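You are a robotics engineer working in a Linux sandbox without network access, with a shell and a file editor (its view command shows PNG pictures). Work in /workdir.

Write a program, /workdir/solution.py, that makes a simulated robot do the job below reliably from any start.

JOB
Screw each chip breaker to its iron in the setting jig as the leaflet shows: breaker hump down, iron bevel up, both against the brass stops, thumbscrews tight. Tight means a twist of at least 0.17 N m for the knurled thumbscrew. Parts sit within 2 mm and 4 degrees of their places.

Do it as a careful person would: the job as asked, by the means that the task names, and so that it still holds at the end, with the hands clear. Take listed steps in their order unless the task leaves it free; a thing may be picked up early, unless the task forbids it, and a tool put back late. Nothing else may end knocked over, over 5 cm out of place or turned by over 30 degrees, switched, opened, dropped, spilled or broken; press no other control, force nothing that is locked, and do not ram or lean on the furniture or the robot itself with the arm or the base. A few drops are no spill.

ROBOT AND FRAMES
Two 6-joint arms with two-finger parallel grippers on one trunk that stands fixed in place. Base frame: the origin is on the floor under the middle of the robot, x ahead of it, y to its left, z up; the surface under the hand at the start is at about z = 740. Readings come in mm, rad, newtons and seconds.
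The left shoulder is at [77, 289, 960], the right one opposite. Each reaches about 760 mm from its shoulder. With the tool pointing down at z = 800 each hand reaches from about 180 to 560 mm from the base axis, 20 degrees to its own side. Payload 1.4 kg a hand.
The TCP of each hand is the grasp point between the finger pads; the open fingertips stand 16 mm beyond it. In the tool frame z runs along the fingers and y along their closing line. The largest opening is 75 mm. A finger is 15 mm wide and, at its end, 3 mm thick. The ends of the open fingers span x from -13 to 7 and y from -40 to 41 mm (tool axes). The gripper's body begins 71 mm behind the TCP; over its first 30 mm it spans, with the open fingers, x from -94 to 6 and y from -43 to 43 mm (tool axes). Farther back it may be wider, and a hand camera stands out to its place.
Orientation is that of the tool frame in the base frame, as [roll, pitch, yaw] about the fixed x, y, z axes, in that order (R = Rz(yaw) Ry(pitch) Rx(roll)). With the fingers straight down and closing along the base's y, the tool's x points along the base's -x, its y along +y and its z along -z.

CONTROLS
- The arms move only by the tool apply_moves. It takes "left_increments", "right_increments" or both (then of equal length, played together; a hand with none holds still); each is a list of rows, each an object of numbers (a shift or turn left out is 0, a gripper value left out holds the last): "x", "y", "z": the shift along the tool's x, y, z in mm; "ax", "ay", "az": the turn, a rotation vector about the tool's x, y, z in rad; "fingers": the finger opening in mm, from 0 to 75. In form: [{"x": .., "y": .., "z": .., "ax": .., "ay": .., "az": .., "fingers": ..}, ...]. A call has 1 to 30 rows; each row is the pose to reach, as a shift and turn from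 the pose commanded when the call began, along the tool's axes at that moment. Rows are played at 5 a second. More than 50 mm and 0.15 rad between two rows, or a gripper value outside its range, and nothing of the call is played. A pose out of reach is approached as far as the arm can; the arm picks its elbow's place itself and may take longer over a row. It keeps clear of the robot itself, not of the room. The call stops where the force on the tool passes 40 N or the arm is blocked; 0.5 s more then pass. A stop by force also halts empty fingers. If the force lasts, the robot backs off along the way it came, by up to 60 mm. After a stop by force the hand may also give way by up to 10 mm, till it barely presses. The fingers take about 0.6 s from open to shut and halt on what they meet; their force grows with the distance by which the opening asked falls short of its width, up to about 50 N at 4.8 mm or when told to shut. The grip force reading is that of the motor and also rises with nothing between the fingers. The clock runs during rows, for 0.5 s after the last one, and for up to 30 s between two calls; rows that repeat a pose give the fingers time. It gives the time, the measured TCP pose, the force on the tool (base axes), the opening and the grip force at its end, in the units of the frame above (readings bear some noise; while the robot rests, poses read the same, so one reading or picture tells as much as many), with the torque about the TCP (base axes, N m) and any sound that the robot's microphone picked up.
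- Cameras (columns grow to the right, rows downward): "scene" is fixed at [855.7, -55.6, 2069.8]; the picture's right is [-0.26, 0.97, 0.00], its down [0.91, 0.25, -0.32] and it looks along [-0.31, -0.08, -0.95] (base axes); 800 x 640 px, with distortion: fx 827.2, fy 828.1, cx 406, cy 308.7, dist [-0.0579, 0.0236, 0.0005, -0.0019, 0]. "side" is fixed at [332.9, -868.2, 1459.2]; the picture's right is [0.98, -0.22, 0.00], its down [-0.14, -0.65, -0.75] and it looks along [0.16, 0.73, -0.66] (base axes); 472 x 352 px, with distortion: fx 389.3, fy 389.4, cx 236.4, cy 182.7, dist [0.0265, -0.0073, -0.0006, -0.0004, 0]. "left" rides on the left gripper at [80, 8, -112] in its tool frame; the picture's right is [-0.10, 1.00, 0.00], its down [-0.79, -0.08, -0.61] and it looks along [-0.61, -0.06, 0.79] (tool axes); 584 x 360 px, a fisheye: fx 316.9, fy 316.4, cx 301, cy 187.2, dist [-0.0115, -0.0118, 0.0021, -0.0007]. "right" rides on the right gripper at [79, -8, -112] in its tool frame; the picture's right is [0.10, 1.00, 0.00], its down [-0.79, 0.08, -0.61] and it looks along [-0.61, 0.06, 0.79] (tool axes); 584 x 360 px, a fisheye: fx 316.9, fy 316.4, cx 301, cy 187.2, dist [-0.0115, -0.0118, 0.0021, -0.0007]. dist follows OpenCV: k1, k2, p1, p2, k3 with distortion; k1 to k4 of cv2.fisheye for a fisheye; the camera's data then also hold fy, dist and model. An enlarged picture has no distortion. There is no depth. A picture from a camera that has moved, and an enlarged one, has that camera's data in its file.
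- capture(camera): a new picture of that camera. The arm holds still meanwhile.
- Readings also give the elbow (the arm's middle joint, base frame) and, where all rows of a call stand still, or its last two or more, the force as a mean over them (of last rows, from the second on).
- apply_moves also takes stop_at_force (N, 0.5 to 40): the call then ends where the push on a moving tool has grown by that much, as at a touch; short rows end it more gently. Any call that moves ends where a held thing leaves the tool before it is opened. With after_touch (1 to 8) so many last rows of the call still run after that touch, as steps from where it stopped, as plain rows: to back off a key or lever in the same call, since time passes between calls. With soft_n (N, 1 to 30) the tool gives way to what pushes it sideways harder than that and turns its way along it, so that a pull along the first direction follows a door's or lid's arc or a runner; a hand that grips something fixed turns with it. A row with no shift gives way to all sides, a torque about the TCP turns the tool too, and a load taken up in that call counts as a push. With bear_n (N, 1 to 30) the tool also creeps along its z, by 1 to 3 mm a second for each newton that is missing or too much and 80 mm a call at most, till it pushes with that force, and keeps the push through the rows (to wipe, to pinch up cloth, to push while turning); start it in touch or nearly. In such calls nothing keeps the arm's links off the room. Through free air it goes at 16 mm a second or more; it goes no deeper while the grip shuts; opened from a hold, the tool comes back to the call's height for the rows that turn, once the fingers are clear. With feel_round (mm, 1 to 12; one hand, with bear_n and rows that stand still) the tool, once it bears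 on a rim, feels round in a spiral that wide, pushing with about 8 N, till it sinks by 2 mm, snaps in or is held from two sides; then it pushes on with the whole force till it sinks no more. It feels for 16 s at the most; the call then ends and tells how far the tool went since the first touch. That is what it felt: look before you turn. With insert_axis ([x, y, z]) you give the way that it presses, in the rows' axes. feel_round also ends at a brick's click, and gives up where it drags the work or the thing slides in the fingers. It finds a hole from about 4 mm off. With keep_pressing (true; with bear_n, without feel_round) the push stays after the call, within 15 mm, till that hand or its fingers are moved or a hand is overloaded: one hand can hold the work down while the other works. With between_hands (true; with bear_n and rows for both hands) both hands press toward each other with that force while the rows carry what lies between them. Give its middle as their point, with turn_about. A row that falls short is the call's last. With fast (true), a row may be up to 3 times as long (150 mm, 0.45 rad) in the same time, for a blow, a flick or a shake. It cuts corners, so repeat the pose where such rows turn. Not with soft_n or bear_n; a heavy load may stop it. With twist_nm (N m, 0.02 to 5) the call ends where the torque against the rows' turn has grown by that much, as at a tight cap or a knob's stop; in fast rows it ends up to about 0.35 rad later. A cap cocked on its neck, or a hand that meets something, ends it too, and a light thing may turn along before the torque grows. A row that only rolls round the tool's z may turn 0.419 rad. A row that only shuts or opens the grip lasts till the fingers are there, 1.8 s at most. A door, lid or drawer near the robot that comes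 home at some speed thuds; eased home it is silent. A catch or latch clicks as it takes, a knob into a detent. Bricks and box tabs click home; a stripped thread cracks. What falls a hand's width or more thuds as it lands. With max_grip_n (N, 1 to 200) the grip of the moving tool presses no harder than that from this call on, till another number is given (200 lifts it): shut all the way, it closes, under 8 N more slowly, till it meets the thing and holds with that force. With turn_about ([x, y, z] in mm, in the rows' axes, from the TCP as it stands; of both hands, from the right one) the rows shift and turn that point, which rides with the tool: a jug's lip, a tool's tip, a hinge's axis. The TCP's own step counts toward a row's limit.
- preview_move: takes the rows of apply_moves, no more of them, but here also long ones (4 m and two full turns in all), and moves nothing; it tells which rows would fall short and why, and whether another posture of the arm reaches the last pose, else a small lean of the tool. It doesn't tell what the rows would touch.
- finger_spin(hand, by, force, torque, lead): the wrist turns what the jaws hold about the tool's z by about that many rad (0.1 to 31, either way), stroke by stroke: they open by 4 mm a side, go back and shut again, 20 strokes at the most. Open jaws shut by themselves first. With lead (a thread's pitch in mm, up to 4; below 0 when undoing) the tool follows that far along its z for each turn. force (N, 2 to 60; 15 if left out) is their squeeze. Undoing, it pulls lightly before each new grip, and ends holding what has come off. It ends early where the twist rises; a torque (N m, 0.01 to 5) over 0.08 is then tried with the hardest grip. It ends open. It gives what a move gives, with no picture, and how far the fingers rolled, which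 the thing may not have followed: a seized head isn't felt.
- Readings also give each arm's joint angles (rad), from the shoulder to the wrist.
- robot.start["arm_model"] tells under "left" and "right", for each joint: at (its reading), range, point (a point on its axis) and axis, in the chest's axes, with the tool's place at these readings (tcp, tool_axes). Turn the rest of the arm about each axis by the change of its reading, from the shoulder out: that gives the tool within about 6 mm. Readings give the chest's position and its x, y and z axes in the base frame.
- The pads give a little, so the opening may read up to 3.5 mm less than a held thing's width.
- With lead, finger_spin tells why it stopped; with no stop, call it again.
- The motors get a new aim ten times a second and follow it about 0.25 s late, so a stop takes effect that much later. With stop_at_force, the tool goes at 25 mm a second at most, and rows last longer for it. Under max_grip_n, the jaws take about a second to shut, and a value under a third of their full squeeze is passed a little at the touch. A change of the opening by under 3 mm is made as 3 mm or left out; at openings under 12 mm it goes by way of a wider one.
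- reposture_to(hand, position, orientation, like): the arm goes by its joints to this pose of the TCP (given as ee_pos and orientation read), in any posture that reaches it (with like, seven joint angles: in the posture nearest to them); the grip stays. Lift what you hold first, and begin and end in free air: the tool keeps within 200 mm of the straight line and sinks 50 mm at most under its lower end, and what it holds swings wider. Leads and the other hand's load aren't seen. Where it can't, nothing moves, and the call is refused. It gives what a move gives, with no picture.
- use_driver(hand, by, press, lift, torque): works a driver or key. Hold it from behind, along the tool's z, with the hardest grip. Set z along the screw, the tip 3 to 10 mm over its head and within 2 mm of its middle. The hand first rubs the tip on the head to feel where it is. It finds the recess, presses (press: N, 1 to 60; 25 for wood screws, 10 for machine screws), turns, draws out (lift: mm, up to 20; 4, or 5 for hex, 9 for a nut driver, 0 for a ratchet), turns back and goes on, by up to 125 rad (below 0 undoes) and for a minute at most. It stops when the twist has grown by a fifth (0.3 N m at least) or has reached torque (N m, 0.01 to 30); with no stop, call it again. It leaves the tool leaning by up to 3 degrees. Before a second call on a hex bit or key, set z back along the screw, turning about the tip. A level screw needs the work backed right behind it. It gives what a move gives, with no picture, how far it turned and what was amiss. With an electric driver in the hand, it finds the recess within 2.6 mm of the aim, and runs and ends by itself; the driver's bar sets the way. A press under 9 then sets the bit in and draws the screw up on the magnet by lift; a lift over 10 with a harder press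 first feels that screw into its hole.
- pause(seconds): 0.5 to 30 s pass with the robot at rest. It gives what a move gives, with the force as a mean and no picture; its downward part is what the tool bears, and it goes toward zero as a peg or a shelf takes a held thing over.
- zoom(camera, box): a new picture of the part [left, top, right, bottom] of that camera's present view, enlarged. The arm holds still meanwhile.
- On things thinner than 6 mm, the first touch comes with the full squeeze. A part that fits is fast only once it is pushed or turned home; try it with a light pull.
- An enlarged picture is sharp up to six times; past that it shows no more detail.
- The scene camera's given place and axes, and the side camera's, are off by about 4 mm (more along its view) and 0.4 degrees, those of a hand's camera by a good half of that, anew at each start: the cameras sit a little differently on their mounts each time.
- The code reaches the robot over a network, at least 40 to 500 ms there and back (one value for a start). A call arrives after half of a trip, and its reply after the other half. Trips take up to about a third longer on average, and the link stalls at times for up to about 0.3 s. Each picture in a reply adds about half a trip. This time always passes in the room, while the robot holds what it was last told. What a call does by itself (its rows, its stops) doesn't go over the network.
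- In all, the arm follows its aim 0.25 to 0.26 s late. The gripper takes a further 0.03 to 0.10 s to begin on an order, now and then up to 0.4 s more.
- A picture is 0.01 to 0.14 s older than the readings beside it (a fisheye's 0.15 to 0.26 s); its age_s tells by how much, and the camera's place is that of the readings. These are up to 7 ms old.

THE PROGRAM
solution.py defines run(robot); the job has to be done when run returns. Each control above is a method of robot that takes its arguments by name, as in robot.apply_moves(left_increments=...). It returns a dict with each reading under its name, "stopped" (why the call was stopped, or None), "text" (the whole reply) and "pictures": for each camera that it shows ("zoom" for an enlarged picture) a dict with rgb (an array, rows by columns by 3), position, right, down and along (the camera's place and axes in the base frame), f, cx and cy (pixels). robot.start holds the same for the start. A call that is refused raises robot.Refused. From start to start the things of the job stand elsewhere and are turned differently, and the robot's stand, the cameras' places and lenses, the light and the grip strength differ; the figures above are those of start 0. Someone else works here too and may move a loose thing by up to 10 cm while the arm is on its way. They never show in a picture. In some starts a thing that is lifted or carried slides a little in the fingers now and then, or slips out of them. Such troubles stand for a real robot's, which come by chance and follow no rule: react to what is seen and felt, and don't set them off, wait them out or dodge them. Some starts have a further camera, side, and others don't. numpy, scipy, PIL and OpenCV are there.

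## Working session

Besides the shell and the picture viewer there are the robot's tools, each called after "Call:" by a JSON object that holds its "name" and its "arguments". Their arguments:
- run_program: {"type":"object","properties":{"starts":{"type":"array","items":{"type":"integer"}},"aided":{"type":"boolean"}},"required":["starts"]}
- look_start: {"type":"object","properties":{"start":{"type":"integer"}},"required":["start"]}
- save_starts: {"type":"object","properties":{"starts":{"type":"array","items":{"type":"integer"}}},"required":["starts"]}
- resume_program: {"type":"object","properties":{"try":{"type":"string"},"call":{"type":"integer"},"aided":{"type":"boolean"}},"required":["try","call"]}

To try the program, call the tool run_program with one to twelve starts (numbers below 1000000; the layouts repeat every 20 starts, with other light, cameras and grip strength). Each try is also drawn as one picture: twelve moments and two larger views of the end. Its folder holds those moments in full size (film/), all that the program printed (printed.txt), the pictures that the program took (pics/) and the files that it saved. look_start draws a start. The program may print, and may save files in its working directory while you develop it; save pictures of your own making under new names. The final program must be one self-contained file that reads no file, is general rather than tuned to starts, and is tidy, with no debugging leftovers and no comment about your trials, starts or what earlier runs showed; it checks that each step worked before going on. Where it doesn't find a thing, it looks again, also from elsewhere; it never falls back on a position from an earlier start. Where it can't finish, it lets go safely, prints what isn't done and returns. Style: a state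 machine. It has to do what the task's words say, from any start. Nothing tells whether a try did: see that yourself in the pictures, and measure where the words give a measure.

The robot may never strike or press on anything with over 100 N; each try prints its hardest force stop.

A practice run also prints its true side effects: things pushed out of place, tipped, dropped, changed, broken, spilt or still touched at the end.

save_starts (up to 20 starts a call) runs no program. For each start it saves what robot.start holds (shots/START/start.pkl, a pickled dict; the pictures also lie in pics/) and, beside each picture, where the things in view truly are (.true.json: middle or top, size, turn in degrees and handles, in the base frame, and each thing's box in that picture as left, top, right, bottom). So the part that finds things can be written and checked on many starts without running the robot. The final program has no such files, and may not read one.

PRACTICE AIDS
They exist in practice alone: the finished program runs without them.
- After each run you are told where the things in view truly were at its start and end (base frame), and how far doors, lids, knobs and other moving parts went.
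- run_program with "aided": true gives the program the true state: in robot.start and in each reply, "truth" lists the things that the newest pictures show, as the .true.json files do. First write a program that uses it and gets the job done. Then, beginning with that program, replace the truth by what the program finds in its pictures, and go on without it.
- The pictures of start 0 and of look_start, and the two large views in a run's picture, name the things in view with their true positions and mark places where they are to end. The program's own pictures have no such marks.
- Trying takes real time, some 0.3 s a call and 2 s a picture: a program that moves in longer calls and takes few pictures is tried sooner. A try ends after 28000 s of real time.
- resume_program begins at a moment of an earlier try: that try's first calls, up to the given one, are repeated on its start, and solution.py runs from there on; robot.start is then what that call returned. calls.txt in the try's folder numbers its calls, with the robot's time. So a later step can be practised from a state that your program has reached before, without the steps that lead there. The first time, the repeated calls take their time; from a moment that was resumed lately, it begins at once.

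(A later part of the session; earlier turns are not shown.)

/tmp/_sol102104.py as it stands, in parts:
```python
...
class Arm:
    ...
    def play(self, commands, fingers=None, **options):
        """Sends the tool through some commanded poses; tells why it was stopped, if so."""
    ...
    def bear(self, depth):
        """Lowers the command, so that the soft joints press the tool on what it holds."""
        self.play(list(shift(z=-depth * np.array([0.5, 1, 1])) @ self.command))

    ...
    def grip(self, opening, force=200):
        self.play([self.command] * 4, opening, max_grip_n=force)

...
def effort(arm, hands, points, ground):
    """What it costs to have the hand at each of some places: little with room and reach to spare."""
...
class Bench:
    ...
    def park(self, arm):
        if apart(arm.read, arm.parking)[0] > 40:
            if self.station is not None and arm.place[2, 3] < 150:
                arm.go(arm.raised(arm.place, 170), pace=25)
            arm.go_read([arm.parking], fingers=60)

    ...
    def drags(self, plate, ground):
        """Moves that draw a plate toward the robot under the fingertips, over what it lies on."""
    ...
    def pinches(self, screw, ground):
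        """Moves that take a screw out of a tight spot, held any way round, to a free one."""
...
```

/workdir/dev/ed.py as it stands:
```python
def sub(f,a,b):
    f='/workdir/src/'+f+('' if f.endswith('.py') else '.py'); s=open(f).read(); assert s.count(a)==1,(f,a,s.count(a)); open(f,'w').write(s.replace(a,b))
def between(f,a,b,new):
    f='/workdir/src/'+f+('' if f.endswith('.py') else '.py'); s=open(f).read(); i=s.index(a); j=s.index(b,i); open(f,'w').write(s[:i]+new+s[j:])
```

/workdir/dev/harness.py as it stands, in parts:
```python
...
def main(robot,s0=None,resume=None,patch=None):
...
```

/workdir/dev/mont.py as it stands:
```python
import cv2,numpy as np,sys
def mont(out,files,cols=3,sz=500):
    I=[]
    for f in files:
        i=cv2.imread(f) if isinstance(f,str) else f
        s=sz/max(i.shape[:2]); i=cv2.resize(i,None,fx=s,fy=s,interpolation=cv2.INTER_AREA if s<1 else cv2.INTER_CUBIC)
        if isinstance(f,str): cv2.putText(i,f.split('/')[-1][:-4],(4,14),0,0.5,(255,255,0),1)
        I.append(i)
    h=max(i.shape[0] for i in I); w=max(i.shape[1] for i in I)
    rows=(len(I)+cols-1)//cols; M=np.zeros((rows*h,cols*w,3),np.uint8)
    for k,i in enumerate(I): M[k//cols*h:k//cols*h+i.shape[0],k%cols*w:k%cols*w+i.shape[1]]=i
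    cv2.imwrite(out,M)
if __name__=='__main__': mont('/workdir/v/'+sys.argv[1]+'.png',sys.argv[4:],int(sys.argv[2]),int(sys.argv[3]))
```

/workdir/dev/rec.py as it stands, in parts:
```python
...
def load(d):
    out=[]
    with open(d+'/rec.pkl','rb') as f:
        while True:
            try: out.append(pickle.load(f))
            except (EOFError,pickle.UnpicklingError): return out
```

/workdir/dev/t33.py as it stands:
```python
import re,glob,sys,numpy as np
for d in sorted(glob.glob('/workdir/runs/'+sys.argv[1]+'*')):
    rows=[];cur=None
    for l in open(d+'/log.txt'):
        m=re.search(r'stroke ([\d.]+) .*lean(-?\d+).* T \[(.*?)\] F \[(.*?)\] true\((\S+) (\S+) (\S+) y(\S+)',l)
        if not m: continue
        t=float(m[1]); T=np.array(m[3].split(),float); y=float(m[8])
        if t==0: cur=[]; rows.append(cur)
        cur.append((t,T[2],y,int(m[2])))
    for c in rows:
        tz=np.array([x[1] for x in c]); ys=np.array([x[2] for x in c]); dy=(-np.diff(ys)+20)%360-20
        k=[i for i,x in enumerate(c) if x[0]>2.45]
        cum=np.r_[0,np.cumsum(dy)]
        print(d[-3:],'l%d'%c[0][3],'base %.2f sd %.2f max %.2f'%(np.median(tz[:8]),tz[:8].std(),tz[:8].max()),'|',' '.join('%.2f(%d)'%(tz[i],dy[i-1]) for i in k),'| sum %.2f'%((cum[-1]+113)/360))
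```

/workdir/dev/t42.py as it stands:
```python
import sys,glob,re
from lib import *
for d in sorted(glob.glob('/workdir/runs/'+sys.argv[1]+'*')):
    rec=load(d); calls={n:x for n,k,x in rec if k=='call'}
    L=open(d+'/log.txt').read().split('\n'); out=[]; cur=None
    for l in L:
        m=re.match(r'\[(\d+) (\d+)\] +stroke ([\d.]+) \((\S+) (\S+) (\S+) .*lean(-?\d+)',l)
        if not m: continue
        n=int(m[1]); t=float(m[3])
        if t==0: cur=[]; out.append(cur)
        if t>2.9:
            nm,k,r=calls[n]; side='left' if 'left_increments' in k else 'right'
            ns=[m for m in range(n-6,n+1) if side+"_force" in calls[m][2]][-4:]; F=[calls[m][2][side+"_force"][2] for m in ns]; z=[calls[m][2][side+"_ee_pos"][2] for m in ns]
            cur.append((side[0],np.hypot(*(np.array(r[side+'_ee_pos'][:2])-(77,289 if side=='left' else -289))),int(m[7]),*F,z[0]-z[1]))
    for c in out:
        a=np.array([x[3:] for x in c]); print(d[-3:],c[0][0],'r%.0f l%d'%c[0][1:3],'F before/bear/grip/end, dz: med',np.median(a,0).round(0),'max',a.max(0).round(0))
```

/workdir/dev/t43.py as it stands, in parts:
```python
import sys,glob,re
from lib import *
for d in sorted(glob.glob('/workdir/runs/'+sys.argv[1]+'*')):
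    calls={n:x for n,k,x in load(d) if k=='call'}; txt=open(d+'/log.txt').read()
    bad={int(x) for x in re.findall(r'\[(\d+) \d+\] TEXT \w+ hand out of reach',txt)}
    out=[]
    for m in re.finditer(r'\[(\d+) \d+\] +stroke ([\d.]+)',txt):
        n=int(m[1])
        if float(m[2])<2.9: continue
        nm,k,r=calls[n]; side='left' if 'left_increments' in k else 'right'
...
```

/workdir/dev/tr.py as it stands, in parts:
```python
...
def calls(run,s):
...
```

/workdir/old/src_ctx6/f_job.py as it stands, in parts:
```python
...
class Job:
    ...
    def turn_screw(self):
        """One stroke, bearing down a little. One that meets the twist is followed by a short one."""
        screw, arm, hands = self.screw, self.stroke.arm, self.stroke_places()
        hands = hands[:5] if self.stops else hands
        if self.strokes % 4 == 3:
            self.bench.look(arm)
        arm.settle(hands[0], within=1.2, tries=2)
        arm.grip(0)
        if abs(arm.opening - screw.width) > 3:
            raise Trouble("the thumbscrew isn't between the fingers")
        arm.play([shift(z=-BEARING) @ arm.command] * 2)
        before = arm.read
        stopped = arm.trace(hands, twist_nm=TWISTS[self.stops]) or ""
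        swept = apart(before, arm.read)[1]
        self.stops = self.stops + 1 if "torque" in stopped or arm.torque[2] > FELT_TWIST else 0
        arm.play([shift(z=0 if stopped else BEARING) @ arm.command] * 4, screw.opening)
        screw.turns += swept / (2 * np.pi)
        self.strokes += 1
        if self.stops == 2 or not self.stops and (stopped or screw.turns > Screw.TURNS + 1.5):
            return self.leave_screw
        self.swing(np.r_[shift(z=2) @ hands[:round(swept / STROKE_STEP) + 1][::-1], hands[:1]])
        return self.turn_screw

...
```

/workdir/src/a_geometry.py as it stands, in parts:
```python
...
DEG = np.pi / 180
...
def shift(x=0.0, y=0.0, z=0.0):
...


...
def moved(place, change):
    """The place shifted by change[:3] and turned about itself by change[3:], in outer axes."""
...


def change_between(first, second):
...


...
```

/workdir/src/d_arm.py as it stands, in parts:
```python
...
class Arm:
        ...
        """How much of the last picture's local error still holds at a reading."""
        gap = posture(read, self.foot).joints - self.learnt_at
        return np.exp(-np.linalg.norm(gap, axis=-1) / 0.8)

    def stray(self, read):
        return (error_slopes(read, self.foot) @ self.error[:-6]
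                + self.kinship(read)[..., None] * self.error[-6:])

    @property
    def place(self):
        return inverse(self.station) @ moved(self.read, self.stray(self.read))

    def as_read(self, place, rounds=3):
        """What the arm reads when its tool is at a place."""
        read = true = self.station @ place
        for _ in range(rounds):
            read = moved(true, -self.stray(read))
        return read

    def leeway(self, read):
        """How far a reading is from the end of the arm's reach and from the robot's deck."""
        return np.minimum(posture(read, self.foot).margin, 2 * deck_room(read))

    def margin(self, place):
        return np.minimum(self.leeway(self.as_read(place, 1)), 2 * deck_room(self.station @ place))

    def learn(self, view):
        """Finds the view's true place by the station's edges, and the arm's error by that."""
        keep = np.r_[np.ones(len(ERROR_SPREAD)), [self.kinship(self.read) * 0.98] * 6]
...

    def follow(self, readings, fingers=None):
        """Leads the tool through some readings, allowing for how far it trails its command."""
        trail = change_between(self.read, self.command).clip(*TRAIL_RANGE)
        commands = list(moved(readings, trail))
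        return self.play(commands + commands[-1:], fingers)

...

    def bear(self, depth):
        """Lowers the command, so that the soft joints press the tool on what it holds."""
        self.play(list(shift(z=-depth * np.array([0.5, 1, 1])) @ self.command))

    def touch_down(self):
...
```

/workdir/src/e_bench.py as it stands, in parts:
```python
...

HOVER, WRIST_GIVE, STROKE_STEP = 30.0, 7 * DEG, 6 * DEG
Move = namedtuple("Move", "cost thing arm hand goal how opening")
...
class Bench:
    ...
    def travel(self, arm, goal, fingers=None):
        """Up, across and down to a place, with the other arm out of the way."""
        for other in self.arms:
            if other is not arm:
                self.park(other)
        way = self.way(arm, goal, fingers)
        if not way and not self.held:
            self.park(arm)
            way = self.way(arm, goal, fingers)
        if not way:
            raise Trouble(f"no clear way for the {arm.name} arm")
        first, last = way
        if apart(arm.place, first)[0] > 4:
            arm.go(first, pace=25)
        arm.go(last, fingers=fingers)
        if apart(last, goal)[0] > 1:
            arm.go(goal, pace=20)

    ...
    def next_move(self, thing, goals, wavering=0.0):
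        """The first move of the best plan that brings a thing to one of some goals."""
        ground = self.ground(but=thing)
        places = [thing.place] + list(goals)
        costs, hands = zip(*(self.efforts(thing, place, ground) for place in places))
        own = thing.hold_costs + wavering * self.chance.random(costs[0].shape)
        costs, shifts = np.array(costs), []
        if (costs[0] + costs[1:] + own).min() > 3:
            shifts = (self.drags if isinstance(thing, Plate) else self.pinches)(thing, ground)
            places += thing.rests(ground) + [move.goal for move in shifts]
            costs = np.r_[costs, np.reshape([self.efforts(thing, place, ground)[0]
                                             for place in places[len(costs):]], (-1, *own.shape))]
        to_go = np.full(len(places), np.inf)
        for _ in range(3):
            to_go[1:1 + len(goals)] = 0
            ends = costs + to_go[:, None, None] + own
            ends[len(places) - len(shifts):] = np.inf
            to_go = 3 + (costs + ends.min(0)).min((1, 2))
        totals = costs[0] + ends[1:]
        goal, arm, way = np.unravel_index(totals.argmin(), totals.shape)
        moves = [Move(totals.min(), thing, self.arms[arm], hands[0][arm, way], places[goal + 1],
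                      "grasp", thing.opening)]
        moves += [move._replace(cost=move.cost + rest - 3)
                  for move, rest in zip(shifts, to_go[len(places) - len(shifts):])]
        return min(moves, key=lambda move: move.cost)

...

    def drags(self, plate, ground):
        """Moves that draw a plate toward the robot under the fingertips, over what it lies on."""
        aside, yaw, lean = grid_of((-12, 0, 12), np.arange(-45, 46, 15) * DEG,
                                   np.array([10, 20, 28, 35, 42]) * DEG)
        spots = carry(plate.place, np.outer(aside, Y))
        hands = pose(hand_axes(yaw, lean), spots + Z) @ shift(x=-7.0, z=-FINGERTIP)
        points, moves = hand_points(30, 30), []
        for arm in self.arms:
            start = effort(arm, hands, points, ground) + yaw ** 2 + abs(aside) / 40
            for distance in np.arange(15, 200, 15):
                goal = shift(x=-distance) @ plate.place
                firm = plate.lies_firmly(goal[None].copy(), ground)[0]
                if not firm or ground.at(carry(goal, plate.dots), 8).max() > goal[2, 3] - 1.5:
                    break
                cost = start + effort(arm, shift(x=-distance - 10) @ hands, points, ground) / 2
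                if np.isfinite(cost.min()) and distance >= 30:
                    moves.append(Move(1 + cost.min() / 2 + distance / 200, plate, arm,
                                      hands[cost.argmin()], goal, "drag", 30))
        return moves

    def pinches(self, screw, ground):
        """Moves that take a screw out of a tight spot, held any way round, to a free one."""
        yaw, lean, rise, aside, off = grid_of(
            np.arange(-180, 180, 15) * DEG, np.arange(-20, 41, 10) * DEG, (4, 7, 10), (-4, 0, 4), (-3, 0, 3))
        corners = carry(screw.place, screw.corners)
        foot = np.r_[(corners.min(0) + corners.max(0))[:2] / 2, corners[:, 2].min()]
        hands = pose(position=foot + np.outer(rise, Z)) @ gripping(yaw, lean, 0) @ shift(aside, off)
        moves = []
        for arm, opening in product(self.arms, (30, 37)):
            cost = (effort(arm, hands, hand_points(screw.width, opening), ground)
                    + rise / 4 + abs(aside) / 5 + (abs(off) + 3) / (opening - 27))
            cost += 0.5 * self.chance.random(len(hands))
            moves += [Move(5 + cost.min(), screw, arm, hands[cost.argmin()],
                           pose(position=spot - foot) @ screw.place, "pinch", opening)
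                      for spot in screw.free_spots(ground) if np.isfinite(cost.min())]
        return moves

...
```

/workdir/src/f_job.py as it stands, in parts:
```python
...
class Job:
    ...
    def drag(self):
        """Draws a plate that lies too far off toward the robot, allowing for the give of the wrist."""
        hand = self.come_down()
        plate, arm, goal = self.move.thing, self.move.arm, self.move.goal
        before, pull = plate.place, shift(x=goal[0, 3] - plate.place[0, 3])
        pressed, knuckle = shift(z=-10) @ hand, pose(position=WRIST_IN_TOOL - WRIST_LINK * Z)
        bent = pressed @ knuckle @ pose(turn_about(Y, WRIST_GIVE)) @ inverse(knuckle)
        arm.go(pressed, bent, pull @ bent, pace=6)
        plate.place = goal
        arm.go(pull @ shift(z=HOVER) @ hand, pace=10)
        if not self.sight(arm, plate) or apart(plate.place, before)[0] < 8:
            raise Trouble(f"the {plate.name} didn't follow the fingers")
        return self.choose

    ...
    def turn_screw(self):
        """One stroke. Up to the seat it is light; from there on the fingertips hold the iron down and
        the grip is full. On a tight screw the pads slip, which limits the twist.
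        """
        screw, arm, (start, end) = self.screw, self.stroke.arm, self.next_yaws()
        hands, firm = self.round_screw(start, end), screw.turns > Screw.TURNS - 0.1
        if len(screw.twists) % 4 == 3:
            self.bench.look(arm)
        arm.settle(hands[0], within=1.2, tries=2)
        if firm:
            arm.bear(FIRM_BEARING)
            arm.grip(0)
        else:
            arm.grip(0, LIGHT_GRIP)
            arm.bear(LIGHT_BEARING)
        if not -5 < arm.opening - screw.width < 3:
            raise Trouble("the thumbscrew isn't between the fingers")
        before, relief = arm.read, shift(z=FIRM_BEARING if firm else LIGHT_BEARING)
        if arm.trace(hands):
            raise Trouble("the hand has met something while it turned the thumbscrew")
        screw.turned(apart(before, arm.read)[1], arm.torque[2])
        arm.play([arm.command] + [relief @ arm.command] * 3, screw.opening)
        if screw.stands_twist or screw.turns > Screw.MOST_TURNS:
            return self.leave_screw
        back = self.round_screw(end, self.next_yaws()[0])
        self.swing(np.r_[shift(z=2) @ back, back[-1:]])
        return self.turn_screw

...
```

```bash
cd /workdir/dev; cat > e1.py <<'E'
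from ed import *
sub('f_job','pressed, knuckle = shift(z=-10) @ hand','pressed, knuckle = shift(z=-12) @ hand')
sub('e_bench','30.0, 7 * DEG, 6 * DEG','30.0, 8 * DEG, 6 * DEG')
sub('e_bench','''            shifts = (self.drags if isinstance(thing, Plate) else self.pinches)(thing, ground)''','''            shifts = (self.drags if isinstance(thing, Plate) else self.pinches)(thing, ground, wavering)''')
sub('e_bench','def drags(self, plate, ground):','def drags(self, plate, ground, wavering):')
sub('e_bench','def pinches(self, screw, ground):','def pinches(self, screw, ground, wavering):')
sub('e_bench','''            start = effort(arm, hands, points, ground) + yaw ** 2 + abs(aside) / 40
''','''            start = effort(arm, hands, points, ground) + yaw ** 2 + abs(aside) / 40
            start += wavering * self.chance.random(len(hands))
''')
sub('e_bench','cost += 0.5 * self.chance.random(len(hands))','cost += (0.3 + wavering) * self.chance.random(len(hands))')
sub('e_bench','''                self.park(other)
        way =''','''                self.park(other)
        arm.note_free()
        way =''')
sub('d_arm','''    def follow(self, readings, fingers=None):
        """Leads the tool through some readings, allowing for how far it trails its command."""
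        trail = change_between(self.read, self.command).clip(*TRAIL_RANGE)
        commands = list(moved(readings, trail))
''','''    @property
    def trail(self):
        """How far the tool is behind its command, as far as friction and sag account for that."""
        return change_between(self.read, self.command).clip(*TRAIL_RANGE)

    def note_free(self):
        """Corrects the reckoned command by the fact that the tool is in free air."""
        self.command = moved(self.read, self.trail)

    def follow(self, readings, fingers=None):
        """Leads the tool through some readings, allowing for how far it trails its command."""
        commands = list(moved(readings, self.trail))
''')
sub('d_arm','''    def bear(self, depth):
        """Lowers the command, so that the soft joints press the tool on what it holds."""
        self.play(list(shift(z=-depth * np.array([0.5, 1, 1])) @ self.command))
''','''    def bear(self, depth, fingers=None):
        """Lowers the command, so that the soft joints press the tool down; below 0, relieves it."""
        self.play(list(shift(z=-depth * np.array([0.4, 0.8, 1, 1])) @ self.command), fingers)
''')
sub('f_job','''        if firm:
            arm.bear(FIRM_BEARING)
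''','''        if firm:
            arm.grip(screw.width + 2.5)
            arm.bear(FIRM_BEARING)
''')
sub('f_job','''        before, relief = arm.read, shift(z=FIRM_BEARING if firm else LIGHT_BEARING)
''','''        before = arm.read
''')
sub('f_job','''        arm.play([arm.command] + [relief @ arm.command] * 3, screw.opening)
''','''        arm.bear(-FIRM_BEARING if firm else -LIGHT_BEARING, screw.opening)
''')
E
python3 e1.py; grep -n "def moved" -A6 ../src/a_geometry.py; grep -n "def change_between" -A6 ../src/a_geometry.py; python3 - <<'E'
from lib import *
for r in ('044_start150','044_start148'): print([n for n,k,d in load('/workdir/runs/'+r) if k=='snap'])
E
```

```text
64:def moved(place, change):
65-    """The place shifted by change[:3] and turned about itself by change[3:], in outer axes."""
66-    return pose(turn(change[..., 3:]) @ place[..., :3, :3], place[..., :3, 3] + change[..., :3])
67-
68-
69-def change_between(first, second):
70-    return np.concatenate([second[..., :3, 3] - first[:3, 3],
69:def change_between(first, second):
70-    return np.concatenate([second[..., :3, 3] - first[:3, 3],
71-                           turn_vector(second[..., :3, :3] @ first[:3, :3].T)], -1)
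72-
73-
74-def apart(first, second):
75-    """The distance and the angle between two places."""
[26, 30, 43, 52, 59, 64, 76, 85, 93, 110, 116, 129, 137, 145, 149, 152, 163, 173, 181, 186, 198, 208, 214, 226, 229, 242, 252, 260, 264, 277, 288, 296, 300, 304, 319, 331, 340, 340, 448, 448, 479, 479, 501, 501, 521, 527, 542, 560, 569, 569, 703, 709, 724, 734, 743, 748, 762, 775, 784, 784, 923]
[26, 29, 32, 45, 53, 61, 66, 79, 90, 98, 103, 116, 127, 135, 139, 142, 155, 164, 172, 177, 190, 202, 210, 214, 227, 236, 244, 249, 262, 272, 280, 284, 295, 306, 313, 317, 329, 344, 356, 365, 365, 448, 448, 477, 477, 504, 504, 546, 552, 567, 580, 589, 593, 597, 612, 625, 634, 634, 760, 760, 782, 782, 806, 810, 825, 836, 845, 845, 978, 978, 1005]
```

```bash
cd /workdir/dev; python3 mock.py 4 0.01 | tail -1; cat > x1.py <<'E'
from harness import *
import lib
def go(robot):
    import os
    s0=150 if abs(robot.start['time_s']-TIMES[150])<abs(robot.start['time_s']-TIMES[148]) else 148
    def patch(job,R):
        old=Job.leave_screw
        def leave_screw(self):
            old(self); return None
        Job.leave_screw=leave_screw
    main(robot,s0,('044_start%d'%s0,{150:340,148:365}[s0]),patch)
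TIMES={s:float([l for l in open('/workdir/runs/044_start%d/calls.txt'%s) if l.startswith('%d '%n)][0].split()[1]) for s,n in ((150,340),(148,365))}
E
python3 -c "import x1; print(x1.TIMES)"; cat > ../solution.py <<'E'
import sys; sys.path.insert(0,'/workdir/dev')
from x1 import go
def run(robot): go(robot)
E
```

```text
troubles 1 moves 16 seated 6 tight 3 t 1418
{150: 522.6, 148: 555.5}
```

Call:
{"name": "resume_program", "arguments": {"try": "044_start150", "call": 340, "aided": true}}

```text
start 150: the program ran to its end; ended at 799 s after 146 calls; force stops 0; side effects: none; picture: runs/049_start150/film.png
truly, at the start (base frame, mm): narrow chip breaker middle [510.0, 60.0, 756.0], turned -90.0 degrees; narrow plane iron middle [600.0, -450.0, 757.0], turned -90.0 degrees; medium chip breaker middle [600.0, 60.0, 756.0], turned -90.0 degrees; medium plane iron middle [433.0, -439.0, 757.0], turned -92.0 degrees; wide chip breaker middle [420.0, 60.0, 756.0], turned -90.0 degrees; wide plane iron middle [510.0, -450.0, 757.0], turned -90.0 degrees; knurled thumbscrew middle [377.0, -67.0, 749.0], turned 137.0 degrees; knurled thumbscrew middle [385.0, -157.0, 749.0], turned 71.0 degrees; knurled thumbscrew middle [390.0, -233.0, 751.0], turned -99.0 degrees; steel knob ring middle [385.0, 460.0, 744.0], turned -90.0 degrees; plane frog middle [395.0, 332.0, 752.0], turned -90.0 degrees; plane handle middle [510.0, 356.0, 805.0], turned -90.0 degrees; plane knob middle [510.0, 270.0, 774.0], turned -90.0 degrees; grey plane body middle [510.0, 590.0, 776.0], turned -90.0 degrees; knurled handle bolt middle [610.0, 265.0, 812.0], turned -90.0 degrees
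truly, at the end (base frame, mm): narrow chip breaker middle [566.0, -100.0, 764.0], turned -180.0 degrees; narrow plane iron middle [546.0, -100.0, 768.0], turned 180.0 degrees; medium chip breaker middle [566.0, -180.0, 764.0], turned 180.0 degrees; medium plane iron middle [540.0, -180.0, 768.0], turned 180.0 degrees; wide chip breaker middle [566.0, -268.0, 764.0], turned -180.0 degrees; wide plane iron middle [536.0, -268.0, 768.0], turned 180.0 degrees; knurled thumbscrew middle [550.0, -180.0, 771.0], turned -152.0 degrees; knurled thumbscrew middle [385.0, -157.0, 749.0], turned 71.0 degrees; knurled thumbscrew middle [390.0, -233.0, 751.0], turned -99.0 degrees; chip breaker leaflet middle [814.0, -171.0, 873.0], turned -90.0 degrees; steel knob ring middle [385.0, 460.0, 744.0], turned -90.0 degrees; plane frog middle [395.0, 332.0, 752.0], turned -90.0 degrees; plane handle middle [510.0, 356.0, 805.0], turned -90.0 degrees; grey plane body middle [510.0, 590.0, 776.0], turned -90.0 degrees; plane knob middle [510.0, 270.0, 774.0], turned -90.0 degrees
troubles 0 moves 10 seated 6 tight 1 t 798
```

Call:
{"name": "resume_program", "arguments": {"try": "044_start148", "call": 365, "aided": true}}

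```text
start 148: the program ran to its end; ended at 835 s after 142 calls; force stops 0; side effects: none; picture: runs/050_start148/film.png
truly, at the start (base frame, mm): narrow chip breaker middle [410.0, 110.0, 756.0], turned -90.0 degrees; narrow plane iron middle [500.0, -400.0, 757.0], turned -90.0 degrees; medium chip breaker middle [500.0, 110.0, 756.0], turned -90.0 degrees; medium plane iron middle [320.0, -400.0, 757.0], turned -90.0 degrees; wide chip breaker middle [320.0, 110.0, 756.0], turned -90.0 degrees; wide plane iron middle [410.0, -400.0, 757.0], turned -90.0 degrees; knurled thumbscrew middle [256.0, 24.0, 749.0], turned -70.0 degrees; knurled thumbscrew middle [291.0, -138.0, 749.0], turned 66.0 degrees; knurled thumbscrew middle [287.0, -218.0, 749.0], turned 103.0 degrees; plane knob middle [410.0, 320.0, 774.0], turned -90.0 degrees; knurled handle bolt middle [510.0, 315.0, 812.0], turned -90.0 degrees; plane frog middle [295.0, 382.0, 752.0], turned -90.0 degrees; plane handle middle [410.0, 406.0, 805.0], turned -90.0 degrees; steel knob ring middle [285.0, 510.0, 744.0], turned -90.0 degrees
truly, at the end (base frame, mm): narrow chip breaker middle [466.0, -50.0, 764.0], turned 179.0 degrees; narrow plane iron middle [446.0, -50.0, 768.0], turned 179.0 degrees; medium chip breaker middle [466.0, -130.0, 764.0], turned 180.0 degrees; medium plane iron middle [441.0, -130.0, 768.0], turned 180.0 degrees; wide chip breaker middle [466.0, -218.0, 764.0], turned 180.0 degrees; wide plane iron middle [436.0, -218.0, 768.0], turned 180.0 degrees; knurled thumbscrew middle [450.0, -50.0, 771.0], turned -139.0 degrees; knurled thumbscrew middle [291.0, -138.0, 749.0], turned 66.0 degrees; knurled thumbscrew middle [287.0, -218.0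, 749.0], turned 103.0 degrees; plane frog middle [295.0, 382.0, 752.0], turned -90.0 degrees; steel knob ring middle [285.0, 510.0, 744.0], turned -90.0 degrees; plane handle middle [410.0, 406.0, 805.0], turned -90.0 degrees; plane knob middle [410.0, 320.0, 774.0], turned -90.0 degrees; chip breaker leaflet middle [731.0, -221.0, 873.0], turned -102.0 degrees; knurled handle bolt middle [510.0, 315.0, 812.0], turned -90.0 degrees; grey plane body middle [410.0, 640.0, 776.0], turned -90.0 degrees
troubles 0 moves 10 seated 6 tight 1 t 834
```

```bash
cd /workdir/dev; ./sm 049 050; for r in 049 050; do python3 t33.py $r;  python3 t42.py $r; python3 t43.py $r; done; grep -h TEXT ../runs/0{49,50}*/log.txt
```

```text
049_start150 340:T END troubles 0 moves 10 tight 1 real 215 cpu 4 t=798 learnfail 0
050_start148 365:T END troubles 0 moves 10 tight 1 real 293 cpu 4 t=834 learnfail 0
150 l12 base 0.05 sd 0.01 max 0.07 | 0.09(112) 0.14(60) 0.08(46) 0.23(45) 0.28(45) 0.31(44) 0.55(29) 0.48(0) 0.59(0) 0.57(0) | sum 3.57
150 r r483 l12 F before/bear/grip/end, dz: med [-0. 16. 16. 16.  4.] max [ 1. 17. 16. 17.  5.]
150 2.9/2.4 3.8/3.6 3.1/2.9 3.5/3.2 3.7/3.4
148 l12 base 0.07 sd 0.02 max 0.09 | 0.05(114) 0.14(59) 0.23(46) 0.34(45) 0.29(44) 0.40(45) 0.85(29) 0.77(0) 0.77(0) 0.72(0) | sum 3.57
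148 r r443 l12 F before/bear/grip/end, dz: med [ 0. 18. 18. 19.  4.] max [ 1. 21. 19. 21.  5.]
148 2.3/1.7 2.3/1.7 2.7/2.5 3.3/2.7 5.4/4.8 5.2/4.5 5.2/4.7 4.6/4.2
```

```bash
cd /workdir; dev/build dev
```

```text
(no output)
```

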